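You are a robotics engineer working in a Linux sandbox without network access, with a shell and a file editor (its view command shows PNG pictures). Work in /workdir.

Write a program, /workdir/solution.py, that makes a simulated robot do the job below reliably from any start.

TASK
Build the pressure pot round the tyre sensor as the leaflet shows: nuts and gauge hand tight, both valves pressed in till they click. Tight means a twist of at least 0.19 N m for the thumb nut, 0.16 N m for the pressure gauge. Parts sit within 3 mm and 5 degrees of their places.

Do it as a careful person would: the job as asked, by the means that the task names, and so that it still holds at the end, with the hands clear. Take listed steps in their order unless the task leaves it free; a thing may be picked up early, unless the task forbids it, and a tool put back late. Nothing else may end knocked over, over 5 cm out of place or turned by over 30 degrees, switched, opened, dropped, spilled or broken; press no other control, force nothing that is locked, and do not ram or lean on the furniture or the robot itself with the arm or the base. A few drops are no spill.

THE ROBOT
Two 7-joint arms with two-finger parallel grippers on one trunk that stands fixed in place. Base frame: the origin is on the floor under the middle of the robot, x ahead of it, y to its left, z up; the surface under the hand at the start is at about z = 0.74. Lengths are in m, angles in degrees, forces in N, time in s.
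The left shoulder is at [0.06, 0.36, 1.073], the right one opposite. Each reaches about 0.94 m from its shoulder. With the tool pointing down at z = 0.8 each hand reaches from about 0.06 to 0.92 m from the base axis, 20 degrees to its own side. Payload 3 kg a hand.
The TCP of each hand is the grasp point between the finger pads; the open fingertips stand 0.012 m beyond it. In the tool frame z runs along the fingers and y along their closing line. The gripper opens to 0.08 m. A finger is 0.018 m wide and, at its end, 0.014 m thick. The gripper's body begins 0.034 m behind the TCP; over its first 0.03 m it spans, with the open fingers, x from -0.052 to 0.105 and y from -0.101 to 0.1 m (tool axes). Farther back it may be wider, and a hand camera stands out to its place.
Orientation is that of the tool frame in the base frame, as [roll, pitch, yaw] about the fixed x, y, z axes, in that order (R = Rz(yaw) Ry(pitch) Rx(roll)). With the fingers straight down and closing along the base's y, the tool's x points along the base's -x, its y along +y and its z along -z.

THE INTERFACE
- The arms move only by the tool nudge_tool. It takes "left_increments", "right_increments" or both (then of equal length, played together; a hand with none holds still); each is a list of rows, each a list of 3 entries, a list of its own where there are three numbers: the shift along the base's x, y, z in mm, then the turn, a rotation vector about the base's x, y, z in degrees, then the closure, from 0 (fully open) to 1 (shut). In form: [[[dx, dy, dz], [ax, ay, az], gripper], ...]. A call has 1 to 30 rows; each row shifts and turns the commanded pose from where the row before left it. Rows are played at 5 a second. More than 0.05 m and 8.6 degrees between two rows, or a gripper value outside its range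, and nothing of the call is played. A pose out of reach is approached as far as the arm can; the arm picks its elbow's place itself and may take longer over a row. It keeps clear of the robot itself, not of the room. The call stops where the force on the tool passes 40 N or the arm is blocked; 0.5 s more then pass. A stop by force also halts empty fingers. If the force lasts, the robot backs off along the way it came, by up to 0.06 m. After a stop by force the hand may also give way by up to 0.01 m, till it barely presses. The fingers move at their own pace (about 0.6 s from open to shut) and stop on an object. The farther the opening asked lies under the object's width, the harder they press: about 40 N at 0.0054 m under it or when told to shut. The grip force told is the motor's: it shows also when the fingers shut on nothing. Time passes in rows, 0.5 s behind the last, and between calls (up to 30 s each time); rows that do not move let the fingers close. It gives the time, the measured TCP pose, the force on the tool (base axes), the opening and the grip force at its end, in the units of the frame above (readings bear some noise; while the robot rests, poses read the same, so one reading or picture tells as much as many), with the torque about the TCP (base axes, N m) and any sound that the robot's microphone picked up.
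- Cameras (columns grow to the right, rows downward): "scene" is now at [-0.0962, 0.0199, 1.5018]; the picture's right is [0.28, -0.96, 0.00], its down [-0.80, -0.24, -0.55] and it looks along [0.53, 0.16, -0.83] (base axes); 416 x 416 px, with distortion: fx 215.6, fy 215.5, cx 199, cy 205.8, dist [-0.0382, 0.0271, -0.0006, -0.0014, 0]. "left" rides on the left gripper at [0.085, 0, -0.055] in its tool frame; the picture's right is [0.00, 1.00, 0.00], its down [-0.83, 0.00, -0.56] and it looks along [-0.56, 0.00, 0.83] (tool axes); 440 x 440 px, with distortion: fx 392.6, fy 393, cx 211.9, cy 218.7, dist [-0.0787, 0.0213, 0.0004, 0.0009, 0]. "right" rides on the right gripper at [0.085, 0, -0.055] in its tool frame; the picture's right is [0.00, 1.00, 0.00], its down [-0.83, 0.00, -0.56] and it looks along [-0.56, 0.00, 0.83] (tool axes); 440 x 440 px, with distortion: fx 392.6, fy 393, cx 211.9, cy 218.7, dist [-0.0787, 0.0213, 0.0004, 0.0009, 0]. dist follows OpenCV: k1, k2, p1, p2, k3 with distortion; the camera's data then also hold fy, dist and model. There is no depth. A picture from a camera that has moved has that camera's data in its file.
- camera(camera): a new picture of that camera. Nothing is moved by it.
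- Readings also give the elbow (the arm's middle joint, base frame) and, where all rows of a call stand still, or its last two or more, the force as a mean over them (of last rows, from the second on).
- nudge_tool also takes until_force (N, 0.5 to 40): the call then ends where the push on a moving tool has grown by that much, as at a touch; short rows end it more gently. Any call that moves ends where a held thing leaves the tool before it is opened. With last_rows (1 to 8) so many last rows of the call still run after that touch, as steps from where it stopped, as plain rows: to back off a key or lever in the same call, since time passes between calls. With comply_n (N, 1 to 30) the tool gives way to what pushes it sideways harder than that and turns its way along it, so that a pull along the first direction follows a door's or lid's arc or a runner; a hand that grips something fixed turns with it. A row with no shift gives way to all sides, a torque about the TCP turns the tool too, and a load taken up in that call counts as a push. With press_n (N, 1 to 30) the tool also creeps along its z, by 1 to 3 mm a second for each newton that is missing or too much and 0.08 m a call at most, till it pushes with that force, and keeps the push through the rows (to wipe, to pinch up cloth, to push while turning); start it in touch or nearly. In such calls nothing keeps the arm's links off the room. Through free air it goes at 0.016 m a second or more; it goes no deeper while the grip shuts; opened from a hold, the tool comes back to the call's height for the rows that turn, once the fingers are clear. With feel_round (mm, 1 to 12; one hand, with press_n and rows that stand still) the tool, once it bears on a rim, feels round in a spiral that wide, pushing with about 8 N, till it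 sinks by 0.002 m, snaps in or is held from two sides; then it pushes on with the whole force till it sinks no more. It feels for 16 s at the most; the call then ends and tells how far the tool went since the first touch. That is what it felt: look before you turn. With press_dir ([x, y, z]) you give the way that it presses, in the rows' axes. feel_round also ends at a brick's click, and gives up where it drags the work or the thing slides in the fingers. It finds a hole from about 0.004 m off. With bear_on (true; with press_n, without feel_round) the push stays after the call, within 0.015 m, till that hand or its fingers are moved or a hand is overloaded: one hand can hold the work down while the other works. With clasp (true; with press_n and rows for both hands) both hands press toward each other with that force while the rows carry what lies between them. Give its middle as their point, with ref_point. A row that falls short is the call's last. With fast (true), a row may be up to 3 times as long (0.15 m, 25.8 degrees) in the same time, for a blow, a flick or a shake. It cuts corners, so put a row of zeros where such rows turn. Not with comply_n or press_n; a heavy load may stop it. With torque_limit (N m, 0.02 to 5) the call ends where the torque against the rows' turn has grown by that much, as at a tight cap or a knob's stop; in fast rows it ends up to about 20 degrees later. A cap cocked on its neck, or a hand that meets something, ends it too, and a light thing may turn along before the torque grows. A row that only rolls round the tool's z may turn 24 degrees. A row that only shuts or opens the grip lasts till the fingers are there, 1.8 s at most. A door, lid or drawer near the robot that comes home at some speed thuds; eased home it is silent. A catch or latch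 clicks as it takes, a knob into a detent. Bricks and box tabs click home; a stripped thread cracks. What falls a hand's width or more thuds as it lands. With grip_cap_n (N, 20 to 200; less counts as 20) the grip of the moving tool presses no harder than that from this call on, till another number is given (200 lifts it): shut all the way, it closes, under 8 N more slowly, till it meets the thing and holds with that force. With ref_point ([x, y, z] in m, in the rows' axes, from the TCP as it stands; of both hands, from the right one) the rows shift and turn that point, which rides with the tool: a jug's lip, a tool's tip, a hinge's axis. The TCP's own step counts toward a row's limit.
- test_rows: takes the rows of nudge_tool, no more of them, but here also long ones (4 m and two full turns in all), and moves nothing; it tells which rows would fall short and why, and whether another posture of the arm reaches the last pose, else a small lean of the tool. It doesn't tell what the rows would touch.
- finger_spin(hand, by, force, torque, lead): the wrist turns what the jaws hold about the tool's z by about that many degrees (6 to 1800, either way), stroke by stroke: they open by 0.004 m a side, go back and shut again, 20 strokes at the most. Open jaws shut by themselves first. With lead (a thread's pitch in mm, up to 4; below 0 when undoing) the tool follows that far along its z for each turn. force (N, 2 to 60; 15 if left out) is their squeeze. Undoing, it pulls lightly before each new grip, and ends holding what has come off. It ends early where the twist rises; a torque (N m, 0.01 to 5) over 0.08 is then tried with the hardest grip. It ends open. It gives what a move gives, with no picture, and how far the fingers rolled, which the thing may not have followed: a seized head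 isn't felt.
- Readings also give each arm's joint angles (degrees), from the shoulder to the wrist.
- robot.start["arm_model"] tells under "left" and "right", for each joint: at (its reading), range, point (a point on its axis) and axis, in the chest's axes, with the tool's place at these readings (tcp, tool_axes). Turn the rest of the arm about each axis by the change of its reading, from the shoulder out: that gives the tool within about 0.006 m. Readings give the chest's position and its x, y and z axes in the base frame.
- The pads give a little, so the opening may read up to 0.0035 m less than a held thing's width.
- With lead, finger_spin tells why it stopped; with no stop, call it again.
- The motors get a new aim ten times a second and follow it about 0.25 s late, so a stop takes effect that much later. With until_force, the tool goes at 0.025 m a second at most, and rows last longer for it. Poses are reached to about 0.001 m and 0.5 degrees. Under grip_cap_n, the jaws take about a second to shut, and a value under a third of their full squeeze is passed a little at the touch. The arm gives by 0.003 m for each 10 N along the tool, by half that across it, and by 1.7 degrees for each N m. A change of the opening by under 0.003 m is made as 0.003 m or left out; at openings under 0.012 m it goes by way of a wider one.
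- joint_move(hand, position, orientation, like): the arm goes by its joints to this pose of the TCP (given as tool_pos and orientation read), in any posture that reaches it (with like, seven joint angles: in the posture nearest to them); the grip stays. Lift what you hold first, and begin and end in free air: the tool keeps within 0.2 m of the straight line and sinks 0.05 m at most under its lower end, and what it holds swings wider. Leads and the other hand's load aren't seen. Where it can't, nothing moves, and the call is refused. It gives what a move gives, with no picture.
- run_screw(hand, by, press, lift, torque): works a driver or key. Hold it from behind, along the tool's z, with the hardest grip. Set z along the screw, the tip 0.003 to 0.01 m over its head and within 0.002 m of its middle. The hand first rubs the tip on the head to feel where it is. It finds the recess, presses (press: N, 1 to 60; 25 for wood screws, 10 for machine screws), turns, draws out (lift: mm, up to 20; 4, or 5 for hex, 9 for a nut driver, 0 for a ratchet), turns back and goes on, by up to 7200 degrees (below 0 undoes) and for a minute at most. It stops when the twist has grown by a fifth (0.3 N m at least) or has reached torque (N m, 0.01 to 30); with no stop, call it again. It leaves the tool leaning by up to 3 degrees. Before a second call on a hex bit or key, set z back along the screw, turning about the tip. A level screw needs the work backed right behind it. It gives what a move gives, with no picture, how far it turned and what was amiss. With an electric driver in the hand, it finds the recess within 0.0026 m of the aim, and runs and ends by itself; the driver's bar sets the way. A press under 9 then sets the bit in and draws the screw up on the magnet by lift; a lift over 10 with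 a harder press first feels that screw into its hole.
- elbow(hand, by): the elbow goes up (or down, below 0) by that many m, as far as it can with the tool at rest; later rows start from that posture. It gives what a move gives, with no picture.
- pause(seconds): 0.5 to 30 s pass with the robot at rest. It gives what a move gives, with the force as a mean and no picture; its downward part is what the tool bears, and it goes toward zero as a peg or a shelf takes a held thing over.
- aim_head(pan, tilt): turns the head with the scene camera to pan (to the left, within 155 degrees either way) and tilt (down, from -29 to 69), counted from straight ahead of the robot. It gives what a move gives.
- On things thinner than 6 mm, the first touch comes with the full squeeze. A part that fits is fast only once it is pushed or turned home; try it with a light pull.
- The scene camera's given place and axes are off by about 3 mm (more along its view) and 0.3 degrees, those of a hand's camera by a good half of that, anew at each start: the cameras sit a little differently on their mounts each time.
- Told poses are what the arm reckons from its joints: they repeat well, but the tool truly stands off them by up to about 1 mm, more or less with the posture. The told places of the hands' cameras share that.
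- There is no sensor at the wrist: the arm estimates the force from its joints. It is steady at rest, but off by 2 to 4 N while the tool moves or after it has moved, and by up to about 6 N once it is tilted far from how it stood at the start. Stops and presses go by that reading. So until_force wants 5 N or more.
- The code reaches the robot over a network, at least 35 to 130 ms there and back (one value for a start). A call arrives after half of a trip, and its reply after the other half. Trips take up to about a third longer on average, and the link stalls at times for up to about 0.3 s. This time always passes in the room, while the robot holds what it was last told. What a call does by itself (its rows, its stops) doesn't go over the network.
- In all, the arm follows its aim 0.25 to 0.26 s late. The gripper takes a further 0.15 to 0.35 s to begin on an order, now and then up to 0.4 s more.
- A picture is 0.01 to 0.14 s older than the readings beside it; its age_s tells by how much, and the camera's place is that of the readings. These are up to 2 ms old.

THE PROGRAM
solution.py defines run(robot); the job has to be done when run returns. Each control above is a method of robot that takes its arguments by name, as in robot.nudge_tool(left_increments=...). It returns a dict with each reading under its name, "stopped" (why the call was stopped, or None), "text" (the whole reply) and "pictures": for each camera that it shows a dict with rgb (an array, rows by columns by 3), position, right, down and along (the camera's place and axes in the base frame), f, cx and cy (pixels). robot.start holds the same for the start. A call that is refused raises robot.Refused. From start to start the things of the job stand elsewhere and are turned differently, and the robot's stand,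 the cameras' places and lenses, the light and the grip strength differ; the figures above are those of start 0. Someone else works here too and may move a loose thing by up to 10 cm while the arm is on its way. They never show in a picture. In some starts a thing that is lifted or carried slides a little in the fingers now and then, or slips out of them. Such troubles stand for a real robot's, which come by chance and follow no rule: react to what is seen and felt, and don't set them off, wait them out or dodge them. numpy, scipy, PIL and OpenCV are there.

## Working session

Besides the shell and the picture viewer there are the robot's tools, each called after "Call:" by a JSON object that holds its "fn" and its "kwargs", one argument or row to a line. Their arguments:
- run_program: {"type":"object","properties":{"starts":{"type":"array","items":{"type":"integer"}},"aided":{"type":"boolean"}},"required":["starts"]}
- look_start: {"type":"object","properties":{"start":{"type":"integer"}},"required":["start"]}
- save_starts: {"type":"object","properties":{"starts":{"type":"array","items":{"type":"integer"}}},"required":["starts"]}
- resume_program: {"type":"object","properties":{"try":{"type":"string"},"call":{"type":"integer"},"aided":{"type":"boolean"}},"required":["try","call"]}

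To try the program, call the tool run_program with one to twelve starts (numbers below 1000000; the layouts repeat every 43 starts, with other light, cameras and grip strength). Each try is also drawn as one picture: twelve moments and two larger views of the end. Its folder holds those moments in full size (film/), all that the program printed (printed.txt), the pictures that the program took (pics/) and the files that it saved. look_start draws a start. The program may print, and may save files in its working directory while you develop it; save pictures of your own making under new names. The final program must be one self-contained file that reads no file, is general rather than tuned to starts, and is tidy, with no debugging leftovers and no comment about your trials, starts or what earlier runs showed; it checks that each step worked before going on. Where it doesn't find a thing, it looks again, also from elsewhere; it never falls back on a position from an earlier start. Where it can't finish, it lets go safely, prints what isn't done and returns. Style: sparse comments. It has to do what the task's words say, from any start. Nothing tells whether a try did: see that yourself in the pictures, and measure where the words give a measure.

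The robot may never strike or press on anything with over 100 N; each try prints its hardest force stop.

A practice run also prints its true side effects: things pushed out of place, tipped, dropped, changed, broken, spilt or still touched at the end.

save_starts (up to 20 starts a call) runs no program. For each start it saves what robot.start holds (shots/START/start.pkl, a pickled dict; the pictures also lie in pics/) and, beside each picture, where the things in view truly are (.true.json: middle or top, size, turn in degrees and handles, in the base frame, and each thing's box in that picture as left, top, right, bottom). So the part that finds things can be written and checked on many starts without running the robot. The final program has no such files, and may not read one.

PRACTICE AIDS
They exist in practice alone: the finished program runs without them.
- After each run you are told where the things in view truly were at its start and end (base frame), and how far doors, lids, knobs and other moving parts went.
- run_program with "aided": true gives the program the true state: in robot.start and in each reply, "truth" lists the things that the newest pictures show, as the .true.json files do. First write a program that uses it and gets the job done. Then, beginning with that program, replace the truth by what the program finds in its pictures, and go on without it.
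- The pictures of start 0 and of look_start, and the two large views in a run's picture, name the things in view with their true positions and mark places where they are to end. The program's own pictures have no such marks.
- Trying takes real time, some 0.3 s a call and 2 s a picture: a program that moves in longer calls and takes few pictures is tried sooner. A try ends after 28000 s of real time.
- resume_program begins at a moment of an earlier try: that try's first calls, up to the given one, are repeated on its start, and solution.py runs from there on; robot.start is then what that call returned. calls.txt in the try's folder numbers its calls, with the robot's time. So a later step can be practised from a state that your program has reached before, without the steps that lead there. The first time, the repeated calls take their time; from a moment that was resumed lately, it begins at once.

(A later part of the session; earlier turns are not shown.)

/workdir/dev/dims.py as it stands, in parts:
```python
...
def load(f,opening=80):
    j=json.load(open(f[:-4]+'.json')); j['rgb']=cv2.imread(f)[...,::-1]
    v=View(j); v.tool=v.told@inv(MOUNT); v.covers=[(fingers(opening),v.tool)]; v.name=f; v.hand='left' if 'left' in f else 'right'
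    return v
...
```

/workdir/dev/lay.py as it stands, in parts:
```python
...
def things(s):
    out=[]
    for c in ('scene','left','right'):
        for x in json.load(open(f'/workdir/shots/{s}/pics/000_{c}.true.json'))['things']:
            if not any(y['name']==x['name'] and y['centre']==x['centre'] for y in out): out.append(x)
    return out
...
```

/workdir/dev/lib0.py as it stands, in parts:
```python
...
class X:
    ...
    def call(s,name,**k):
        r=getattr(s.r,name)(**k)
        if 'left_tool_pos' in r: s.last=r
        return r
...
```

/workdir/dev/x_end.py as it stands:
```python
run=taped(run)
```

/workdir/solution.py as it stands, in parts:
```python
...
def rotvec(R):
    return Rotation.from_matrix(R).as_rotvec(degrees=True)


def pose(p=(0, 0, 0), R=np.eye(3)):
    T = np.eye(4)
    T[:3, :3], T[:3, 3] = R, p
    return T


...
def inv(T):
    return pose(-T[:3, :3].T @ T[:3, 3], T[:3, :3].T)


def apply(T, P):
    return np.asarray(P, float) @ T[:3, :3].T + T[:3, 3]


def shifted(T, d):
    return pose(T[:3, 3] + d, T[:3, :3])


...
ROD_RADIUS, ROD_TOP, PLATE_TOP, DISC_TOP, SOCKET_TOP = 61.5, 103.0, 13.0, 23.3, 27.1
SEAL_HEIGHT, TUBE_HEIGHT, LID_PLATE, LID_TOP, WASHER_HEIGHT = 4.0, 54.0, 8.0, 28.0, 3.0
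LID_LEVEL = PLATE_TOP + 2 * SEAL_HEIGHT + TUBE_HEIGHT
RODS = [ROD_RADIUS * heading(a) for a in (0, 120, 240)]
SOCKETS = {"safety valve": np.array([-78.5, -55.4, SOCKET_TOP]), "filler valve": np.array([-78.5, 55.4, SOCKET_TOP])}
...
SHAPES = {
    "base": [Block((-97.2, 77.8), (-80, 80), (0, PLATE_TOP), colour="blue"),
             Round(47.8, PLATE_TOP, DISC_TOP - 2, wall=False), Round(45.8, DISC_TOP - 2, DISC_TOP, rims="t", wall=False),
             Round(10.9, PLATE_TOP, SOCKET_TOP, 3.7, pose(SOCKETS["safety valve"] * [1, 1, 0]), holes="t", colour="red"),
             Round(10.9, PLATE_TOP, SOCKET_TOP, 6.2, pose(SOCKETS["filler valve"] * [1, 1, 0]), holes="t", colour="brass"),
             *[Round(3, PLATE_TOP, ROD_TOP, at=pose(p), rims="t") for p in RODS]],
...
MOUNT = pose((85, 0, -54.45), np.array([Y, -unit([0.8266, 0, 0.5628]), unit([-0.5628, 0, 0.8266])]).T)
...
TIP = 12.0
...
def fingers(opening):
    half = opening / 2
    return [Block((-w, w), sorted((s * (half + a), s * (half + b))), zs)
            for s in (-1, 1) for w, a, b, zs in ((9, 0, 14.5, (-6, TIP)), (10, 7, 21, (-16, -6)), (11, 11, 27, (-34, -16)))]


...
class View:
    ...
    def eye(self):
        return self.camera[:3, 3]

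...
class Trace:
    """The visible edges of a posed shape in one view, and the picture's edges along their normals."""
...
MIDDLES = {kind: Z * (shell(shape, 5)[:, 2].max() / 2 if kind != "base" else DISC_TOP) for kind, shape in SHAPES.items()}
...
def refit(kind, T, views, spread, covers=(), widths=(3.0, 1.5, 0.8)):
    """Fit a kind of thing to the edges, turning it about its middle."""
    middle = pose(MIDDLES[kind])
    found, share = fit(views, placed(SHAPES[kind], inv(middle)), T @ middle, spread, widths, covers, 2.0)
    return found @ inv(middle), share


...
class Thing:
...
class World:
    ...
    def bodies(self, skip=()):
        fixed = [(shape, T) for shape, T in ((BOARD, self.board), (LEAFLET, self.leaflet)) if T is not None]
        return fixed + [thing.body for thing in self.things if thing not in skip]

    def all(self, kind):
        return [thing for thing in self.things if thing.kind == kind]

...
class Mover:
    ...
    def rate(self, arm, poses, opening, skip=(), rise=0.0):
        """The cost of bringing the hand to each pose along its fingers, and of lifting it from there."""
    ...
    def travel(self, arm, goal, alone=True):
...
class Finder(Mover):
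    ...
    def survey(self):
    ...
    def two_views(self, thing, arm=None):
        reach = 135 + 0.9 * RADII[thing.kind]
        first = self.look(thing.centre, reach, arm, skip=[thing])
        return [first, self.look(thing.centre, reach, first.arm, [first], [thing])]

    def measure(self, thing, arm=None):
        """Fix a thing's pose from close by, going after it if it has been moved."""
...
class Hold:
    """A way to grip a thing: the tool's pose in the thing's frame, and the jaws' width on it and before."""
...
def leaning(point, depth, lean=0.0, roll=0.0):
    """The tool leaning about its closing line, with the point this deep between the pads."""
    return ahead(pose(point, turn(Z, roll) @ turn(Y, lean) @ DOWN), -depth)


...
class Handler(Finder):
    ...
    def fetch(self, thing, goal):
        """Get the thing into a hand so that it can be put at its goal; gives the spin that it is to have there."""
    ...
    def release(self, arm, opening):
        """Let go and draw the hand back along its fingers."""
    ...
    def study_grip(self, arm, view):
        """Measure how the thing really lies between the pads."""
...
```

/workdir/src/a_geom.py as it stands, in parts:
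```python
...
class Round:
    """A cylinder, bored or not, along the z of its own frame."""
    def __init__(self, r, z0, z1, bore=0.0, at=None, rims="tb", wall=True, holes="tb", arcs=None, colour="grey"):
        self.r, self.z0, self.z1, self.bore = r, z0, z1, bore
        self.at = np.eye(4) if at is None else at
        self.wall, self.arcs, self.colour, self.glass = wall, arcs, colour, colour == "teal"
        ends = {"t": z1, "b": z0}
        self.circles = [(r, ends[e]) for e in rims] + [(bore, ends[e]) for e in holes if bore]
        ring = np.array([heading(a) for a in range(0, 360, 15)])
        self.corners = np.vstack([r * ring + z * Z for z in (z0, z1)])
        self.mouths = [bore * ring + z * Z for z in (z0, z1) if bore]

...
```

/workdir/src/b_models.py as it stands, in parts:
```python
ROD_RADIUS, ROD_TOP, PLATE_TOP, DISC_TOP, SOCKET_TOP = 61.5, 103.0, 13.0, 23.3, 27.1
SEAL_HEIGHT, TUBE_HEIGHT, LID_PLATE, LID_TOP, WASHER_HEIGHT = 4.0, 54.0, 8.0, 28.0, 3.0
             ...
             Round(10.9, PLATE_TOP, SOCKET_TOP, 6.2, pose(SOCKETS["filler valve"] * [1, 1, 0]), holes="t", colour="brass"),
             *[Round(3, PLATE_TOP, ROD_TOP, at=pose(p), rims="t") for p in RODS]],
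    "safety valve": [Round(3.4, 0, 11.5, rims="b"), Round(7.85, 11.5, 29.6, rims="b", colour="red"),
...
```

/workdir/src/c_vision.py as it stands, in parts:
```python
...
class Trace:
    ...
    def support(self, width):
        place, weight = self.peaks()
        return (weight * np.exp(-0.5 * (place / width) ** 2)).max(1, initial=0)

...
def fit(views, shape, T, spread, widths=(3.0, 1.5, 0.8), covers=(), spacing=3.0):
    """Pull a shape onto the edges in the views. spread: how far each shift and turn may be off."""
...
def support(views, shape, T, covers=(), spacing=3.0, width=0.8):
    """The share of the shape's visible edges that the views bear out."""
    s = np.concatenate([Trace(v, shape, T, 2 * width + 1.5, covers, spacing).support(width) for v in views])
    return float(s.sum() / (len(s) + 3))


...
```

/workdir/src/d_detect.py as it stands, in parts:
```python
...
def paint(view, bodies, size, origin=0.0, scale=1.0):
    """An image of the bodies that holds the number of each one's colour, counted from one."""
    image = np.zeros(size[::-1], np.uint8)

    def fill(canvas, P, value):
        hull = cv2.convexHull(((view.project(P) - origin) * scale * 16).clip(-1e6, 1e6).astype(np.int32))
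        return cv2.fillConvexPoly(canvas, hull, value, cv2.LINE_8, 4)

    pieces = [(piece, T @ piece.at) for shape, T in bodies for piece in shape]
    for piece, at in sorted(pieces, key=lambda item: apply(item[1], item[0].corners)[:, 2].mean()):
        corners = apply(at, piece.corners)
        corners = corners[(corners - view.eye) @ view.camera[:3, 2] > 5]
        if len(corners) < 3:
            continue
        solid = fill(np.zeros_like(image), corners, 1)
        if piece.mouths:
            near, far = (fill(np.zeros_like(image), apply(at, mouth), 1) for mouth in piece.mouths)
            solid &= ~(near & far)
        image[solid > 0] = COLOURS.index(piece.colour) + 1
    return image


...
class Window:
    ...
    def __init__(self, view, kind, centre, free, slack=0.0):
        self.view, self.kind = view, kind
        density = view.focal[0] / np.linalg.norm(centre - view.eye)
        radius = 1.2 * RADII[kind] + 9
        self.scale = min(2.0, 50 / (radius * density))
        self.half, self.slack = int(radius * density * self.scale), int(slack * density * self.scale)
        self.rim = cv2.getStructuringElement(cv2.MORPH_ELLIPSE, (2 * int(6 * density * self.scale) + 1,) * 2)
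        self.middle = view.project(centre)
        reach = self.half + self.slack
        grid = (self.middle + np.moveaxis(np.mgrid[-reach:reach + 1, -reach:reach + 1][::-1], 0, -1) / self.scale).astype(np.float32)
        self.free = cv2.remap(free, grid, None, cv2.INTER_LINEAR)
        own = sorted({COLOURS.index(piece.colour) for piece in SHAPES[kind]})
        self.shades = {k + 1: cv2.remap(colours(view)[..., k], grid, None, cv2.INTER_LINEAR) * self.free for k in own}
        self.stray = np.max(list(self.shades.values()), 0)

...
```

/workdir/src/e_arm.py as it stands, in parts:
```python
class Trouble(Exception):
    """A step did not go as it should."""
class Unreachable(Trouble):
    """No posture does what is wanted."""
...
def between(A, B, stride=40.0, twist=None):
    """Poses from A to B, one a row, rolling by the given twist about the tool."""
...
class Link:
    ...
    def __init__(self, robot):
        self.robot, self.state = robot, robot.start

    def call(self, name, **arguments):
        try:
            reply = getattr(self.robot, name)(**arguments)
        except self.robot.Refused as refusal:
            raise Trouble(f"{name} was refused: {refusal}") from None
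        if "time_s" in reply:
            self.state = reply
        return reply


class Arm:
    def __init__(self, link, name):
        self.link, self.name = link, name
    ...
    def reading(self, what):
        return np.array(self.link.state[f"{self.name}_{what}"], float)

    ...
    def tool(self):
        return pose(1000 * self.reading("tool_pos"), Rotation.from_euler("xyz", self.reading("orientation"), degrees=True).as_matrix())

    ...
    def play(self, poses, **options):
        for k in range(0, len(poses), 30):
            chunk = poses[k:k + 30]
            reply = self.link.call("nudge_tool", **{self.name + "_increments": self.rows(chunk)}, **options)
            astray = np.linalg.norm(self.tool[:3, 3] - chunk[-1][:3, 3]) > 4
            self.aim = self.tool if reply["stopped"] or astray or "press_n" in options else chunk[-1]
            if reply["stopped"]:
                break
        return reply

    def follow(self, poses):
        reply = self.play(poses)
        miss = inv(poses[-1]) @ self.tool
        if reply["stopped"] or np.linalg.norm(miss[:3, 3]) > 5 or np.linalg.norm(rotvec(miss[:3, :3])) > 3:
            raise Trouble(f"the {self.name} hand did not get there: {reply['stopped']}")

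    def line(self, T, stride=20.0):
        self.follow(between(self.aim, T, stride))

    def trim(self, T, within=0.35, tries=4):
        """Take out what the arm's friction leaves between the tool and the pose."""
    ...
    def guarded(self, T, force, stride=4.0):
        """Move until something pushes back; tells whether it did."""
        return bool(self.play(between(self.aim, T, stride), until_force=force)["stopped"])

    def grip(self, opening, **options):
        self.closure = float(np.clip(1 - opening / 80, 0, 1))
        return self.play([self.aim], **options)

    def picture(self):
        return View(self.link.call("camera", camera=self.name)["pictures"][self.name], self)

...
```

```bash
cd /workdir
python3 - <<'EOF'
import re
p='src/e_arm.py'; s=open(p).read()
s=s.replace('''        self.robot, self.state = robot, robot.start
''','''        self.robot, self.state, self.sounds = robot, robot.start, []
''')
s=s.replace('''            self.state = reply
        return reply
''','''            self.state = reply
        if reply.get("heard"):
            self.sounds.append(str(reply["heard"]))
            log("heard", reply["heard"])  #D
        return reply
''')
s=s.replace('''            astray = np.linalg.norm(self.tool[:3, 3] - chunk[-1][:3, 3]) > 4
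            self.aim = self.tool if reply["stopped"] or astray or "press_n" in options else chunk[-1]
''','''            self.aim = self.tool if reply["stopped"] or "press_n" in options else chunk[-1]
''')
s=s.replace('''        reply = self.play(poses)
        miss = inv(poses[-1]) @ self.tool
        if reply["stopped"] or np.linalg.norm(miss[:3, 3]) > 5 or np.linalg.norm(rotvec(miss[:3, :3])) > 3:
            raise Trouble(f"the {self.name} hand did not get there: {reply['stopped']}")
''','''        """Go through the poses in free air."""
        goal = poses[-1]
        for _ in range(2):
            reply = self.play(poses)
            miss = inv(goal) @ self.tool
            if reply["stopped"]:
                break
            if np.linalg.norm(miss[:3, 3]) < 3.5 and np.linalg.norm(rotvec(miss[:3, :3])) < 2:
                return
            log("short", six(miss))  #D
            self.aim = self.tool
            if np.linalg.norm(miss[:3, 3]) > 15:
                break
            poses = between(self.aim, goal, 5)
        raise Trouble(f"the {self.name} hand did not get there: {reply['stopped']}")
''')
open(p,'w').write(s)
EOF
cat > src/i_job.py <<'EOF'
class Fitter(Handler):
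    """Brings parts to their seats on the base."""

    @property
    def base(self):
        return self.world.all("base")[0]

    @property
    def fitted(self):
        return [thing for thing in self.world.things if thing.seat is not None]

    def move_base(self, T):
        self.base.T = T
        for thing in self.fitted:
            thing.T = T @ thing.seat

    def sight_base(self, views):
        """Correct the base's pose from these views; tells whether they bear it out."""
        T, share = refit("base", self.base.T, views, [2, 2, 0.4, 0.05, 0.05, 1], self.world.bodies([self.base]), (4, 2, 1.2, 0.8))
        log("base", r1(share, 2), six(inv(self.base.T) @ T))  #D
        if share > 0.45:
            self.move_base(T)
        return share > 0.45

    def over(self, arm, seat, height):
        return shifted(self.base.T @ seat @ inv(arm.hold), height * Z)

    def height(self, arm, seat):
        """How far the held thing is over its seat."""
        return float((arm.tool @ arm.hold)[2, 3] - (self.base.T @ seat)[2, 3])

    def bring(self, thing, seat, entry):
        """Fetch a thing and hold it lined up just over the height at which it meets the pot."""
        plan = self.fetch(thing, self.base.T @ seat)
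        arm, seat = plan.arm, seat @ pose(R=plan.spin)
        log("fetched", arm.name, r1(plan.cost), "open", r1(arm.opening), six(plan.hold.tool))  #D
        if thing.kind == "lid":
            T = self.over(arm, seat, entry + 50)
            self.travel(arm, shifted(T, -70 * T[:3, 0]))
            self.survey_grip(arm, True)
        self.travel(arm, self.over(arm, seat, entry + 10))
        self.survey_grip(arm, thing.kind != "lid")
        arm.line(self.over(arm, seat, entry + 3))
        self.survey_grip(arm, thing.kind != "lid")
        arm.trim(self.over(arm, seat, entry + 3))
        keep(self, "over")  #D
        return arm, seat

    def survey_grip(self, arm, with_base):
        view, before = arm.picture(), arm.hold
        share = self.study_grip(arm, view)
        log("grip", r1(share, 2), six(arm.hold @ inv(before)), r1(arm.opening))  #D
        view.covers = view.covers + [(arm.held.shape, view.tool @ arm.hold)]
        if with_base and not self.sight_base([view]):
            raise Trouble("the base has been moved")
        snap(f"{self.step:02d}_{int(self.link.state['time_s'])}", view, [self.base.body, (arm.held.shape, view.tool @ arm.hold)])  #D

    def lower(self, arm, seat, height, force=7, stride=1.5):
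        """Lower the held thing straight down to this height or a touch; gives the height that it got to."""
        touched = arm.guarded(shifted(arm.aim, (height - self.height(arm, seat)) * Z), force, stride)
        log("lower", touched, r1(apply(inv(self.base.T @ seat), (arm.tool @ arm.hold)[:3, 3])), r1(arm.reading("force")))  #D
        return self.height(arm, seat)

    def feel_in(self, arm, width=3):
        reply = arm.play([arm.aim], press_n=8, feel_round=width, press_dir=[0, 0, -1])
        log("feel", news(reply))  #D

    def slide_on(self, arm, seat, entry, height):
        """Get the held thing past its entry and down to this height over its seat."""
        if self.lower(arm, seat, max(height, entry - 5)) > entry - 2.2:
            self.feel_in(arm)
        if self.height(arm, seat) > entry - 2.2:
            raise Trouble(f"the {arm.held.kind} does not go in")
        if self.height(arm, seat) > height + 1:
            self.lower(arm, seat, height, 8, 2.5)
        return self.height(arm, seat)

    def let_go(self, arm, seat):
        thing = arm.held
        self.release(arm, arm.grasp.width + 7)
        thing.seat, thing.T = seat, self.base.T @ seat

    def inspect(self, thing, arm):
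        """How a fitted thing lies against its seat."""
        views = self.two_views(thing, arm)
        self.sight_base(views)
        found = [refit(thing.kind, shifted(thing.T, lift * Z), views, [1.5, 1.5, 2, 2, 2, 2], self.world.bodies([thing]), (4, 3, 2, 1.2, 0.8))
                 for lift in (0, 4, 8)]
        T, share = max(found, key=lambda fitted: fitted[1])
        log("inspect", r1(share, 2), six(inv(thing.T) @ T))  #D
        snap(f"{self.step:02d}_in", views[0], [self.base.body, (thing.shape, T)])  #D
        return inv(thing.T) @ T, share

    def fingertip_pose(self, point, depth, skip):
        """A hand and its pose for pushing down on this point with shut fingers."""
        poses = np.array([leaning(point, TIP, lean, roll) for lean in (0, 10, -10) for roll in range(0, 360, 15)])
        options = [(self.rate(arm, np.array([shifted(T, -depth * Z) for T in poses]), 0, skip) + 200 * (1 + poses[:, 2, 2])
                    + np.linalg.norm(arm.aim[:2, 3] - point[:2]) / 300, arm) for arm in self.arms]
        cost, arm = min(options, key=lambda option: option[0].min())
        if not np.isfinite(cost.min()):
            raise Unreachable("there is no way to press there")
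        return arm, poses[cost.argmin()]


class Builder(Fitter):
    """The steps of the leaflet."""

    def fit_valve(self, valve, seat):
        entry = SOCKET_TOP - seat[2, 3]
        arm, seat = self.bring(valve, seat, entry)
        if self.lower(arm, seat, entry - 6) > entry - 1.8:
            self.feel_in(arm)
        if self.height(arm, seat) > entry - 1.8:
            raise Trouble(f"the {valve.kind} does not go into its socket")
        self.let_go(arm, seat)
        keep(self, "press")  #D
        self.press_home(valve)

    def press_home(self, valve):
        top = apply(valve.T, 2 * MIDDLES[valve.kind])
        arm, T = self.fingertip_pose(top, 2, [valve])
        self.travel(arm, shifted(T, 25 * Z))
        self.sight_base([arm.picture()])
        T = shifted(T, apply(valve.T, 2 * MIDDLES[valve.kind]) - top)
        arm.grip(0)
        arm.line(shifted(T, 11 * Z))
        arm.trim(shifted(T, 11 * Z))
        heard = len(self.link.sounds)
        arm.guarded(shifted(arm.aim, -14 * Z), 6, 1.5)
        log("touch", r1((arm.tool - T)[:3, 3]), r1(arm.reading("force")))  #D
        for push in (7, 2, 2):
            reply = arm.play(between(arm.aim, shifted(arm.aim, -push * Z), 1))
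            log("push", r1((arm.tool - T)[:3, 3]), r1(arm.reading("force")))  #D
            if reply["stopped"] or self.link.sounds[heard:]:
                break
        proud = arm.tool[2, 3] - T[2, 3]
        arm.line(shifted(T, 30 * Z), 8)
        arm.grip(80)
        if not (abs(proud) < 2 or self.link.sounds[heard:] and abs(proud) < 3):
            raise Trouble(f"the {valve.kind} did not click")

    def fit_sensor(self, sensor, seat):
        arm, seat = self.bring(sensor, seat, 7)
        self.slide_on(arm, seat, 6, -1)
        self.let_go(arm, seat)
        self.inspect(sensor, arm)

    def fit_ring(self, ring, seat):
        entry = ROD_TOP - seat[2, 3]
        arm, seat = self.bring(ring, seat, entry)
        free = DISC_TOP - PLATE_TOP + 0.5 if seat[2, 3] < PLATE_TOP + 1 else 0.3
        self.lower(arm, seat, free + 9, 7, 4)
        self.survey_grip(arm, True)
        arm.trim(self.over(arm, seat, free + 9))
        self.lower(arm, seat, free)
        self.let_go(arm, seat)
        self.inspect(ring, arm)

    def fit_on_rods(self, thing, seat):
        entry = ROD_TOP - seat[2, 3]
        arm, seat = self.bring(thing, seat, entry)
        self.slide_on(arm, seat, entry, -1 if thing.kind == "lid" else 1.5)
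        self.let_go(arm, seat)
        self.inspect(thing, arm)

    def fit_screwed(self, thing, seat):
        entry = (ROD_TOP if thing.kind == "nut" else LID_LEVEL + LID_TOP) - seat[2, 3]
        arm, seat = self.bring(thing, seat, entry)
        self.lower(arm, seat, entry - 6)
        raise Trouble("so far")

    def build(self, first=0):
        steps = [(self.fit_valve, kind, place - 10.3 * Z) for kind, place in SOCKETS.items()]
        steps += [(self.fit_sensor, "sensor", (-6.1, 0, DISC_TOP)), (self.fit_ring, "seal", PLATE_TOP * Z),
                  (self.fit_ring, "tube", (PLATE_TOP + SEAL_HEIGHT) * Z), (self.fit_ring, "seal", (LID_LEVEL - SEAL_HEIGHT) * Z),
                  (self.fit_on_rods, "lid", LID_LEVEL * Z)]
        steps += [(self.fit_on_rods, "washer", rod + (LID_LEVEL + LID_PLATE) * Z) for rod in RODS]
        steps += [(self.fit_screwed, "nut", rod + (LID_LEVEL + LID_PLATE + WASHER_HEIGHT) * Z) for rod in RODS]
        steps += [(self.fit_screwed, "gauge", (LID_LEVEL + LID_TOP - 10) * Z)]
        for self.step, (method, kind, place) in list(enumerate(steps))[first:]:
            log("STEP", self.step, kind)  #D
            keep(self, "step")  #D
            loose = [thing for thing in self.world.all(kind) if thing.seat is None]
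            method(loose[0], pose(place))
EOF
cat > dev/x_dev.py <<'EOF'
import pickle,time,os,json
CLOCK=[None]
def log(*a): print('%4d'%(CLOCK[0].state.get('time_s',0) if CLOCK[0] else 0),*a,flush=True)
KNOWN=('time_s','left_','right_','left j','right j','chest','head pan')
def news(r): return ' | '.join(l for l in r['text'].split('\n') if not l.startswith(KNOWN))
def keep(job,name):
    name='k%02d_%s'%(getattr(job,'step',0),name)
    while os.path.exists(name+'.pkl'): name+='+'
    w=job.world; out={'arm_model':job.model,'world':(w.board,w.leaflet,w.brink),'things':[{k:v for k,v in vars(t).items() if k not in('shape','views')} for t in w.things],
      'step':getattr(job,'step',0),'time':job.link.state['time_s'],'calls':job.link.robot.n,
      'arms':[(a.mount,a.tint,a.aim,a.closure,a.held and a.held.kind,a.hold,a.grasp and vars(a.grasp)) for a in job.arms]}
    pickle.dump(out,open(name+'.pkl','wb'))
def restore(robot,cls,f):
    d=pickle.load(open(f,'rb')); robot.start.setdefault('arm_model',d['arm_model']); robot.n=d.get('calls',0)
    if 'time_s' not in robot.start: robot.start=dict(robot.pause(seconds=.5),arm_model=d['arm_model'])
    job=cls(robot); job.model=d['arm_model']; w=job.world; w.board,w.leaflet,w.brink=d['world']; job.step=d.get('step',0); CLOCK[0]=job.link
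    for v in d['things']: t=Thing(v['kind'],v['T']); vars(t).update(v); w.things.append(t)
    for a,(m,tint,aim,c,held,hold,g) in zip(job.arms,d['arms']):
        a.mount,a.tint,a.aim,a.closure,a.hold=m,tint,aim,c,hold; a.held=held and Thing(held,np.eye(4))
        if g: a.grasp=Hold(None,0,0); vars(a.grasp).update(g)
    return job
def fresh(robot,cls):
    j=cls(robot); j.model=robot.start['arm_model']; CLOCK[0]=j.link; return j
r1=lambda x,n=1:np.round(x,n).tolist()
def six(T): return r1(np.r_[T[:3,3],rotvec(T[:3,:3])])
def snap(name,view,bodies,half=None):
    im=cv2.resize(np.clip(view.rgb[...,::-1]*120/np.median(view.rgb),0,255).astype(np.uint8),None,fx=2,fy=2,interpolation=cv2.INTER_CUBIC)
    view=copy.copy(view); view.covers=view.covers[:1]
    for k,(shape,T) in enumerate(bodies):
        for u in Trace(view,shape,T,3,[b for j,b in enumerate(bodies) if j!=k],4).uv: cv2.circle(im,tuple(np.round((u*2+.5)*8).astype(int)),6,(0,255,0),-1,cv2.LINE_AA,3)
    cv2.imwrite(name+'.jpg',im,[cv2.IMWRITE_JPEG_QUALITY,88])
class Tape:
    def __init__(s,robot): s.r=robot; s.start=robot.start; s.Refused=robot.Refused; s.tape=[]; s.n=0
    def __getattr__(s,name):
        def f(**k):
            s.n+=1
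            try: r=getattr(s.r,name)(**k)
            except s.Refused as e: s.tape.append((name,k,str(e))); raise
            s.tape.append((name,k,r)); return r
        return f
def taped(fn):
    def run(robot):
        t=Tape(robot)
        if getattr(robot,'offline',0)==1: return fn(t)
        try: fn(t)
        except Exception as e:
            import traceback; print('CRASH',repr(e),' < '.join('%s:%d'%(f.name,f.lineno) for f in traceback.extract_tb(e.__traceback__)[::-1][:6]))
        finally:
            pickle.dump((t.start,t.tape[:400]),open('tape.pkl','wb'))
            for k in range(400,len(t.tape),400): pickle.dump(t.tape[k:k+400],open('tape%d.pkl'%(k//400),'wb'))
    return run
EOF
cat > dev/x_full.py <<'EOF'
def run(robot):
    j=fresh(robot,Builder); j.survey(); j.measure(j.base); j.build()
EOF
cat > dev/res.py <<'EOF'
"res.py RUN KEEP [code]: build a program that resumes from a kept state; prints the call number"
import sys,glob,pickle,os
d=glob.glob('/workdir/runs/%03d_*'%int(sys.argv[1])); d=[x for x in d if len(sys.argv[1].split(':'))==1][0] if ':' not in sys.argv[1] else None
EOF
cat > dev/res.py <<'EOF'
"res.py RUNDIR KEEP [code]: build a program that resumes from a kept state; prints the call number"
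import sys,glob,pickle,os
d=glob.glob('/workdir/runs/%s*'%sys.argv[1])[0]; f='%s/%s.pkl'%(d,sys.argv[2]); k=pickle.load(open(f,'rb'))
code=sys.argv[3] if len(sys.argv)>3 else 'j.build(j.step)'
if code.endswith('.py'): code=open('/workdir/dev/'+code).read()
open('/workdir/dev/x_res.py','w').write("def run(robot):\n    j=restore(robot,Builder,%r); w=j.world\n"%f+''.join('    '+l+'\n' for l in code.split('\n')))
os.system('python3 /workdir/dev/build.py x_dev.py x_res.py x_end.py')
print('try',os.path.basename(d),'call',k['calls'],'time',k['time'],[l.strip() for l in open(d+'/calls.txt') if l.split()[0]==str(k['calls'])])
EOF
cat > dev/build.py <<'EOF'
import sys,glob
final='--final' in sys.argv; args=[a for a in sys.argv[1:] if a!='--final']
skip=[a[1:] for a in args if a.startswith('-')]
parts=[open(f).read().strip('\n') for f in sorted(glob.glob('/workdir/src/*.py')) if not any(f.split('/')[-1].startswith(k) for k in skip)]
parts+=[open('/workdir/dev/'+a).read().strip('\n') for a in args if not a.startswith('-')]
text='\n\n\n'.join(parts)+'\n'
if final: text=''.join(l for l in text.splitlines(True) if not l.rstrip().endswith('#D'))
compile(text,'solution.py','exec')
open('/workdir/solution.py','w').write(text)
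EOF
python3 dev/build.py x_dev.py x_full.py x_end.py
```

```text
(no output)
```

Call:
{"fn": "run_program", "kwargs": {
  "starts": [1],
  "aided": true
}}

```text
start 1: the program ran to its end; ended at 111 s after 63 calls; force stops 0; side effects: none; picture: runs/018_start1/film.png
truly, at the start (base frame, m): pot base middle [0.637, 0.066, 0.804], turned -91.0 degrees; sealed tyre sensor middle [0.563, 0.219, 0.764], turned 65.0 degrees; rubber seal middle [0.735, 0.395, 0.761], turned -91.0 degrees; pot tube middle [0.718, 0.233, 0.778], turned 6.0 degrees; rubber seal middle [0.585, 0.397, 0.761], turned -91.0 degrees; pot lid middle [0.733, -0.125, 0.773], turned -91.0 degrees; thick washer middle [0.61, -0.084, 0.76], turned -91.0 degrees; thick washer middle [0.61, -0.139, 0.76], turned -91.0 degrees; thick washer middle [0.609, -0.194, 0.76], turned -91.0 degrees; thumb nut middle [0.498, -0.248, 0.758], turned 89.0 degrees; thumb nut middle [0.517, -0.007, 0.758], turned 40.0 degrees; thumb nut middle [0.652, -0.307, 0.758], turned 127.0 degrees; pressure gauge middle [0.739, -0.265, 0.776], turned -91.0 degrees; filler valve middle [0.497, -0.315, 0.76], turned 36.0 degrees; safety valve middle [0.57, -0.209, 0.76], turned 27.0 degrees; beige parts board middle [0.647, 0.066, 0.753], turned -91.0 degrees
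truly, at the end (base frame, m): pot base middle [0.637, 0.066, 0.804], turned -91.0 degrees; sealed tyre sensor middle [0.563, 0.219, 0.764], turned 65.0 degrees; rubber seal middle [0.735, 0.395, 0.761], turned -91.0 degrees; pot tube middle [0.718, 0.233, 0.778], turned 6.0 degrees; rubber seal middle [0.585, 0.397, 0.761], turned -91.0 degrees; pot lid middle [0.733, -0.125, 0.773], turned -91.0 degrees; thick washer middle [0.61, -0.084, 0.76], turned -91.0 degrees; thumb nut middle [0.498, -0.248, 0.758], turned 89.0 degrees; thumb nut middle [0.517, -0.007, 0.758], turned 40.0 degrees; thumb nut middle [0.652, -0.307, 0.758], turned 127.0 degrees; pressure gauge middle [0.739, -0.265, 0.776], turned -91.0 degrees; filler valve middle [0.496, -0.313, 0.76], turned 125.0 degrees; safety valve middle [0.568, 0.013, 0.793], turned -104.0 degrees; beige parts board middle [0.647, 0.066, 0.753], turned -91.0 degrees; pressure pot leaflet middle [0.983, 0.063, 0.873], turned -86.0 degrees
  45 STEP 0 safety valve
  68 fetched right 3.7 open 18.4 [-7.0, 0.0, 32.7, 148.3, -0.0, 102.0]
  73 grip 0.71 [-2.6, -0.1, -0.3, -0.1, 0.6, -0.4] 18.4
  73 base 0.79 [1.5, 0.7, 1.1, -0.0, -0.0, 0.1]
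  74 grip 0.74 [-0.3, -0.0, 0.2, -0.1, -0.1, -0.1] 18.4
  74 base 0.79 [0.1, 0.0, 0.3, -0.0, -0.0, -0.0]
  80 lower False [0.3, 0.3, 6.4] [-2.4, 3.4, 5.1]
  96 base 0.71 [-1.1, 0.8, -1.4, 0.1, -0.1, 0.2]
 103 touch [-0.2, -0.5, 7.9] [-0.6, -0.9, 1.9]
 105 push [0.5, 0.1, 7.9] [-0.9, -2.7, 15.7]
 106 push [0.9, 0.2, 7.1] [-0.6, -3.1, 17.4]
 107 push [1.2, 0.1, 6.2] [-2.3, -4.1, 21.7]
CRASH Trouble('the safety valve did not click') press_home:1558 < fit_valve:1535 < build:1602 < run:1659 < run:1649
```

```bash
cd /workdir; cat > dev/replay.py <<'EOF'
"replay a recorded run offline"
import pickle,sys,os,glob,numpy as np
class End(BaseException): pass
def load(d):
    d=glob.glob('/workdir/runs/%s*'%d)[0]; start,tape=pickle.load(open(d+'/tape.pkl','rb')); k=1
    while os.path.exists(d+'/tape%d.pkl'%k): tape+=pickle.load(open(d+'/tape%d.pkl'%k,'rb')); k+=1
    return d,start,tape
class Replay:
    offline=1
    class Refused(Exception): pass
    def __init__(s,d,stop): s.d,s.start,s.tape=load(d); s.k=0; s.stop=stop
    def __getattr__(s,name):
        def f(**k):
            if s.k>=len(s.tape) or s.tape[s.k][2].__class__ is dict and s.tape[s.k][2].get('time_s',0)>s.stop: raise End('tape ended')
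            n,a,r=s.tape[s.k]; s.k+=1
            if n!=name: raise End(f'diverged at {s.k}: {name} vs {n}')
            if isinstance(r,str): raise s.Refused(r)
            return r
        return f
def replay(d,own=True,patch=None,stop=1e9):
    "returns (globals, frames' locals at the point where it ended)"
    R=Replay(d,stop); g={}; f=R.d+'/solution.py' if own else '/workdir/solution.py'; exec(compile(open(f).read(),f,'exec'),g)
    if patch: patch(g)
    os.makedirs('/tmp/replay',exist_ok=True); os.chdir('/tmp/replay'); L={}
    try: g['run'](R)
    except BaseException as e:
        tb=e.__traceback__; print('ended:',repr(e),'at call',R.k)
        while tb: L[tb.tb_frame.f_code.co_name]=tb.tb_frame.f_locals; tb=tb.tb_next
    return g,L
EOF
cat > dev/a1.py <<'EOF'
from replay import *
V=[]
def patch(g):
    p=g['Arm'].picture
    def pic(s):
        v=p(s); V.append(v); return v
    g['Arm'].picture=pic
g,L=replay('018',patch=patch); globals().update({k:v for k,v in g.items() if not k.startswith('__')})
j=L['build']['self']; d,start,tape=load('018')
print([t for t in start['truth'] if 'base' in str(t)][:1])
for a in j.arms: print(a.name,six(inv(MOUNT)@a.mount))
B=j.base.T
for v in V:
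    if len(Trace(v,SHAPES['base'],B,3).uv)>250:
        T,s=refit('base',B,[v],[3,3,3,.02,.02,1],j.world.bodies([j.base]),(4,2,1.2,.8,.8))
        U,s2=refit('base',B,[v],[3,3,3,1,1,1],j.world.bodies([j.base]),(4,2,1.2,.8,.8))
        print(v.arm.name,r1(s,2),six(T),r1(s2,2),six(U),'eye',r1(v.eye-B[:3,3],0))
for n,k,r in tape[-8:]: print(n,list(k),r.get('right_tool_pos'),r.get('left_tool_pos'))
EOF
cd dev; python3 a1.py | tail -32
```

```text
  68 fetched right 3.7 open 18.4 [-7.0, 0.0, 32.7, 148.3, -0.0, 102.0]
  73 grip 0.71 [-2.6, -0.1, -0.3, -0.1, 0.6, -0.4] 18.4
  73 base 0.79 [1.5, 0.7, 1.1, -0.0, -0.0, 0.1]
  74 grip 0.74 [-0.3, -0.0, 0.2, -0.1, -0.1, -0.1] 18.4
  74 base 0.79 [0.1, 0.0, 0.3, -0.0, -0.0, -0.0]
  80 lower False [0.3, 0.3, 6.4] [-2.4, 3.4, 5.1]
  96 base 0.71 [-1.1, 0.8, -1.4, 0.1, -0.1, 0.2]
 103 touch [-0.2, -0.5, 7.9] [-0.6, -0.9, 1.9]
 105 push [0.5, 0.1, 7.9] [-0.9, -2.7, 15.7]
 106 push [0.9, 0.2, 7.1] [-0.6, -3.1, 17.4]
 107 push [1.2, 0.1, 6.2] [-2.3, -4.1, 21.7]
ended: Trouble('the safety valve did not click') at call 63
[{'name': 'pot base', 'centre': [0.637, 0.066, 0.804], 'size': [0.16, 0.175, 0.106], 'yaw': -91.0, 'tilt': 0, 'foot_top_z': [0.751, 0.857]}]
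right [-0.8, 1.5, 3.0, 0.0, -0.0, -0.1]
left [2.4, 0.4, 0.2, 0.0, 0.0, 0.0]
right 0.65 [646.2, 67.9, 751.1, -0.1, 0.1, -0.7] 0.66 [646.3, 68.0, 751.3, 0.1, -0.0, -0.7] eye [71.0, -134.0, 325.0]
right 0.66 [647.6, 67.2, 751.6, -0.1, 0.1, -0.7] 0.68 [647.4, 67.3, 751.4, -0.2, 0.4, -0.7] eye [-90.0, -132.0, 325.0]
left 0.78 [645.9, 64.9, 750.9, -0.1, 0.1, -0.7] 0.78 [645.8, 64.9, 750.9, 0.1, 0.3, -0.7] eye [-87.0, 99.0, 328.0]
left 0.79 [645.3, 64.8, 750.6, -0.1, 0.1, -0.7] 0.8 [645.3, 64.8, 750.5, -0.1, 0.1, -0.7] eye [71.0, 97.0, 329.0]
left 0.82 [646.2, 65.3, 751.7, -0.1, 0.1, -0.8] 0.82 [646.3, 65.3, 751.7, -0.1, -0.1, -0.8] eye [-3.0, 1.0, 272.0]
left 0.79 [646.9, 65.2, 751.2, -0.1, 0.1, -1.0] 0.8 [646.8, 65.1, 751.4, -0.3, 0.2, -1.0] eye [-139.0, -76.0, 217.0]
right 0.79 [648.0, 65.8, 752.8, -0.1, 0.1, -0.8] 0.79 [647.9, 65.8, 752.9, -0.2, 0.1, -0.8] eye [-86.0, -81.0, 164.0]
right 0.78 [648.0, 65.9, 753.1, -0.1, 0.1, -0.8] 0.79 [648.0, 65.8, 753.2, -0.2, 0.1, -0.8] eye [-84.0, -79.0, 161.0]
right 0.71 [646.8, 66.6, 751.7, -0.1, 0.1, -0.5] 0.72 [646.9, 66.6, 752.0, 0.1, -0.1, -0.6] eye [-8.0, -14.0, 144.0]
nudge_tool ['right_increments'] [0.567, 0.0119, 0.8296] [0.3613, 0.4398, 1.08]
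nudge_tool ['right_increments'] [0.568, 0.012, 0.8296] [0.3613, 0.4398, 1.0801]
nudge_tool ['right_increments', 'until_force'] [0.5677, 0.0116, 0.8264] [0.3613, 0.4398, 1.08]
nudge_tool ['right_increments'] [0.5684, 0.0122, 0.8264] [0.361, 0.4397, 1.0802]
nudge_tool ['right_increments'] [0.5688, 0.0123, 0.8256] [0.361, 0.4397, 1.0802]
nudge_tool ['right_increments'] [0.5691, 0.0122, 0.8247] [0.3609, 0.4396, 1.0803]
nudge_tool ['right_increments'] [0.5674, 0.0122, 0.8478] [0.3614, 0.4398, 1.08]
nudge_tool ['right_increments'] [0.5671, 0.0121, 0.8477] [0.3613, 0.4398, 1.08]
```

```bash
cd /workdir/dev; python3 - <<'EOF'
from replay import *
d,start,tape=load('018')
for t in start['truth']: print({k:v for k,v in t.items() if k not in('box',)})
EOF
```

```text
{'name': 'pot base', 'centre': [0.637, 0.066, 0.804], 'size': [0.16, 0.175, 0.106], 'yaw': -91.0, 'tilt': 0, 'foot_top_z': [0.751, 0.857]}
{'name': 'sealed tyre sensor', 'centre': [0.563, 0.219, 0.764], 'size': [0.067, 0.067, 0.025], 'yaw': 65.0, 'tilt': 0, 'foot_top_z': [0.751, 0.776]}
{'name': 'rubber seal', 'centre': [0.735, 0.395, 0.761], 'size': [0.113, 0.113, 0.005], 'yaw': -91.0, 'tilt': 0, 'foot_top_z': [0.759, 0.764]}
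{'name': 'pot tube', 'centre': [0.718, 0.233, 0.778], 'size': [0.109, 0.109, 0.055], 'yaw': 6.0, 'tilt': 0, 'foot_top_z': [0.751, 0.806]}
{'name': 'rubber seal', 'centre': [0.585, 0.397, 0.761], 'size': [0.113, 0.113, 0.005], 'yaw': -91.0, 'tilt': 0, 'foot_top_z': [0.759, 0.764]}
{'name': 'pot lid', 'centre': [0.733, -0.125, 0.773], 'size': [0.13, 0.13, 0.028], 'yaw': -91.0, 'tilt': 0, 'foot_top_z': [0.759, 0.787]}
{'name': 'thick washer', 'centre': [0.61, -0.084, 0.76], 'size': [0.018, 0.018, 0.003], 'yaw': -91.0, 'tilt': 0, 'foot_top_z': [0.759, 0.762]}
{'name': 'thick washer', 'centre': [0.61, -0.139, 0.76], 'size': [0.018, 0.018, 0.003], 'yaw': -91.0, 'tilt': 0, 'foot_top_z': [0.759, 0.762]}
{'name': 'thick washer', 'centre': [0.609, -0.194, 0.76], 'size': [0.018, 0.018, 0.003], 'yaw': -91.0, 'tilt': 0, 'foot_top_z': [0.759, 0.762]}
{'name': 'thumb nut', 'centre': [0.498, -0.248, 0.758], 'size': [0.026, 0.026, 0.015], 'yaw': 89.0, 'tilt': 0, 'foot_top_z': [0.751, 0.766]}
{'name': 'thumb nut', 'centre': [0.517, -0.007, 0.758], 'size': [0.026, 0.026, 0.015], 'yaw': 40.0, 'tilt': 0, 'foot_top_z': [0.751, 0.766]}
{'name': 'thumb nut', 'centre': [0.652, -0.307, 0.758], 'size': [0.026, 0.026, 0.015], 'yaw': 127.0, 'tilt': 0, 'foot_top_z': [0.751, 0.766]}
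{'name': 'pressure gauge', 'centre': [0.739, -0.265, 0.776], 'size': [0.05, 0.05, 0.04], 'yaw': -91.0, 'tilt': 0, 'foot_top_z': [0.756, 0.796]}
{'name': 'filler valve', 'centre': [0.497, -0.315, 0.76], 'size': [0.018, 0.018, 0.048], 'yaw': 36.0, 'tilt': 90, 'foot_top_z': [0.751, 0.769]}
{'name': 'safety valve', 'centre': [0.57, -0.209, 0.76], 'size': [0.02, 0.02, 0.038], 'yaw': 27.0, 'tilt': 84, 'foot_top_z': [0.748, 0.772]}
{'name': 'beige parts board', 'centre': [0.647, 0.066, 0.753], 'size': [0.8, 0.33, 0.026], 'yaw': -91.0, 'tilt': 0, 'foot_top_z': [0.74, 0.766]}
```

```bash
cd /workdir; ls runs/018_start1/pics | tail -12; python3 - <<'EOF'
import cv2,glob,numpy as np
fs=sorted(glob.glob('runs/018_start1/pics/*t.png'))[-8:]
ims=[cv2.imread(f) for f in fs]
cv2.imwrite('v/a.png',np.vstack([np.hstack(ims[:4]),np.hstack(ims[4:])]))
EOF
```

```text
034_right.json
034_right.png
036_right.json
036_right.png
039_right.json
039_right.png
048_right.json
048_right.png
050_right.json
050_right.png
065_right.json
065_right.png
```

```bash
cd /workdir; python3 - <<'EOF'
import cv2,glob,numpy as np
ims=[cv2.resize(cv2.imread('runs/018_start1/pics/%s.png'%f),None,fx=1.5,fy=1.5,interpolation=cv2.INTER_CUBIC) for f in ('050_right','065_right')]
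cv2.imwrite('v/a.png',np.hstack(ims))
EOF
```

```text
(no output)
```

View /workdir/v/a.png

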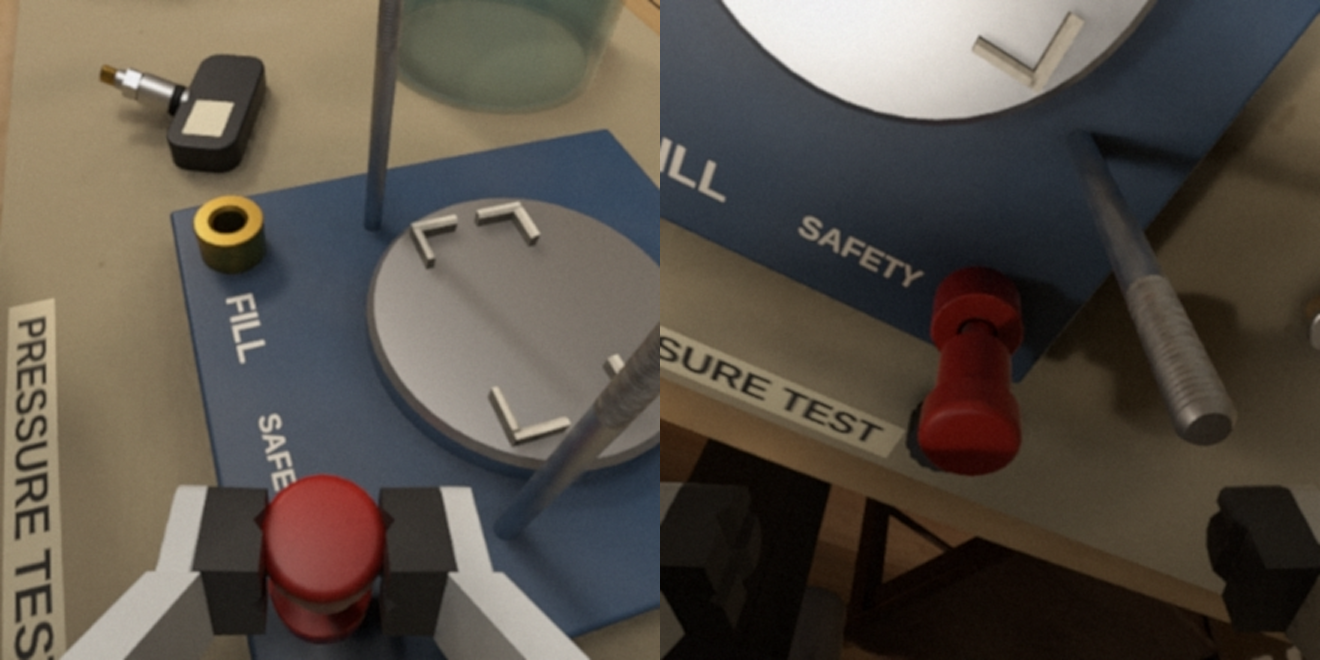

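```bash
cd /workdir/dev; cat > a2.py <<'EOF'
from replay import *
V=[]
def patch(g):
    p=g['Arm'].picture
    def pic(s):
        v=p(s); V.append(v); return v
    g['Arm'].picture=pic; g['log']=lambda *a:0
g,L=replay('018',patch=patch); globals().update({k:v for k,v in g.items() if not k.startswith('__')})
j=L['build']['self']; B=j.base.T
S=SHAPES['base'][:5]+[Round(3,13,100,at=pose(p),rims='') for p in RODS]
fits=[]
for v in V:
    if len(Trace(v,S,B,3).uv)>250: fits.append((v,fit([v],S,B,[3,3,3,.2,.2,1],(4,2,1.2,.8,.8),spacing=2)[0]))
np.set_printoptions(linewidth=200,precision=2,suppress=True)
zs=np.arange(102,108.1,.5); print('    ',zs)
for r in (2,2.2,2.4,2.6,2.8,3):
    print(r,np.array([np.concatenate([Trace(v,[Round(r,z-.01,z,at=pose(p),rims='t',wall=False) for p in RODS],T,3,spacing=1).support(.6) for v,T in fits[4:]]).mean() for z in zs]))
EOF
python3 a2.py
```

```text
ended: Trouble('the safety valve did not click') at call 63
     [102.  102.5 103.  103.5 104.  104.5 105.  105.5 106.  106.5 107.  107.5 108. ]
2 [0.34 0.39 0.47 0.54 0.41 0.24 0.16 0.14 0.13 0.08 0.09 0.12 0.09]
2.2 [0.35 0.44 0.54 0.55 0.46 0.21 0.14 0.14 0.13 0.09 0.07 0.12 0.09]
2.4 [0.32 0.38 0.44 0.46 0.39 0.22 0.14 0.13 0.12 0.09 0.07 0.11 0.11]
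2.6 [0.28 0.29 0.25 0.29 0.28 0.25 0.17 0.14 0.13 0.11 0.08 0.09 0.12]
2.8 [0.28 0.28 0.2  0.16 0.2  0.24 0.18 0.16 0.15 0.12 0.09 0.09 0.13]
3 [0.29 0.29 0.22 0.13 0.15 0.16 0.17 0.16 0.16 0.13 0.11 0.09 0.11]
```

```bash
cd /workdir; python3 - <<'EOF'
def sub(p,a,b):
    s=open(p).read(); assert a in s,(p,a); open(p,'w').write(s.replace(a,b))
sub('src/a_geom.py','colour, colour == "teal"','colour, colour in ("teal", None)')
sub('src/d_detect.py','for shape, T in bodies for piece in shape]','for shape, T in bodies for piece in shape if piece.colour]')
sub('src/d_detect.py','for piece in SHAPES[kind]})','for piece in SHAPES[kind] if piece.colour})')
sub('src/b_models.py','61.5, 103.0, 13.0','61.5, 106.0, 13.0')
sub('src/b_models.py','''             *[Round(3, PLATE_TOP, ROD_TOP, at=pose(p), rims="t") for p in RODS]],''',
'''             *[Round(3, PLATE_TOP, 102.3, at=pose(p), rims="") for p in RODS],
             *[Round(2.2, 102.3, 103.3, at=pose(p), rims="t", wall=False) for p in RODS],
             *[Round(2, 103.3, ROD_TOP, at=pose(p), rims="", wall=False, colour=None) for p in RODS]],''')
sub('src/i_job.py','''        for push in (7, 2, 2):
''','''        slack = arm.reading("force")[2]
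        for push in (6, *[1.5] * 10):
''')
sub('src/i_job.py','''            if reply["stopped"] or self.link.sounds[heard:]:''','''            if reply["stopped"] or self.link.sounds[heard:] or arm.reading("force")[2] - slack > 33:''')
EOF
python3 dev/res.py 018 k00_press "j.press_home(w.all('safety valve')[0]); j.build(1)"
```

```text
try 018_start1 call 50 time 86.0 ['50 86.0 s nudge_tool']
```

Call:
{"fn": "resume_program", "kwargs": {
  "try": "018_start1",
  "call": 50
}}

```text
start 1: the program ran to its end; ended at 118 s after 21 calls; force stops 0; side effects: none; picture: runs/019_start1/film.png
truly, at the start (base frame, m): pot base middle [0.637, 0.066, 0.804], turned -91.0 degrees; sealed tyre sensor middle [0.563, 0.219, 0.764], turned 65.0 degrees; rubber seal middle [0.735, 0.395, 0.761], turned -91.0 degrees; pot tube middle [0.718, 0.233, 0.778], turned 6.0 degrees; rubber seal middle [0.585, 0.397, 0.761], turned -91.0 degrees; pot lid middle [0.733, -0.125, 0.773], turned -91.0 degrees; thick washer middle [0.61, -0.084, 0.76], turned -91.0 degrees; thick washer middle [0.61, -0.139, 0.76], turned -91.0 degrees; thick washer middle [0.609, -0.194, 0.76], turned -91.0 degrees; thumb nut middle [0.498, -0.248, 0.758], turned 89.0 degrees; thumb nut middle [0.517, -0.007, 0.758], turned 40.0 degrees; thumb nut middle [0.652, -0.307, 0.758], turned 127.0 degrees; pressure gauge middle [0.739, -0.265, 0.776], turned -91.0 degrees; filler valve middle [0.497, -0.315, 0.76], turned 36.0 degrees; safety valve middle [0.57, -0.209, 0.76], turned 27.0 degrees; beige parts board middle [0.647, 0.066, 0.753], turned -91.0 degrees
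truly, at the end (base frame, m): pot base middle [0.637, 0.066, 0.804], turned -91.0 degrees; sealed tyre sensor middle [0.563, 0.219, 0.764], turned 65.0 degrees; rubber seal middle [0.735, 0.395, 0.761], turned -91.0 degrees; pot tube middle [0.718, 0.233, 0.778], turned 6.0 degrees; rubber seal middle [0.585, 0.397, 0.761], turned -91.0 degrees; pot lid middle [0.733, -0.125, 0.773], turned -91.0 degrees; thick washer middle [0.61, -0.084, 0.76], turned -91.0 degrees; thumb nut middle [0.498, -0.248, 0.758], turned 89.0 degrees; thumb nut middle [0.517, -0.007, 0.758], turned 40.0 degrees; thumb nut middle [0.652, -0.307, 0.758], turned 127.0 degrees; pressure gauge middle [0.739, -0.265, 0.776], turned -91.0 degrees; filler valve middle [0.496, -0.313, 0.76], turned 125.0 degrees; safety valve middle [0.569, 0.013, 0.793], turned -104.0 degrees; beige parts board middle [0.647, 0.066, 0.753], turned -91.0 degrees; pressure pot leaflet middle [0.983, 0.063, 0.873], turned -86.0 degrees
  97 base 0.71 [-1.0, 0.4, -1.2, 0.1, -0.0, 0.2]
 104 touch [0.3, -0.4, 9.1] [0.3, 0.0, 0.0]
 106 push [1.0, 0.1, 7.6] [-0.9, -2.1, 9.1]
 107 push [1.0, 0.5, 7.4] [-1.3, -3.2, 12.9]
 108 push [1.4, -0.0, 7.1] [-1.5, -2.7, 17.1]
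 109 push [1.6, 0.6, 7.1] [-1.9, -4.0, 20.0]
 110 push [1.1, 0.6, 6.9] [-1.5, -3.2, 21.4]
 111 push [1.2, 0.7, 6.7] [-2.6, -4.3, 25.9]
 112 push [1.7, 0.9, 6.6] [-2.5, -4.1, 27.8]
 113 push [1.4, 1.4, 6.5] [-3.1, -4.9, 31.9]
 114 push [1.5, 1.9, 6.4] [-3.7, -5.7, 34.4]
CRASH Trouble('the safety valve did not click') press_home:1561 < run:1663 < run:1652
```

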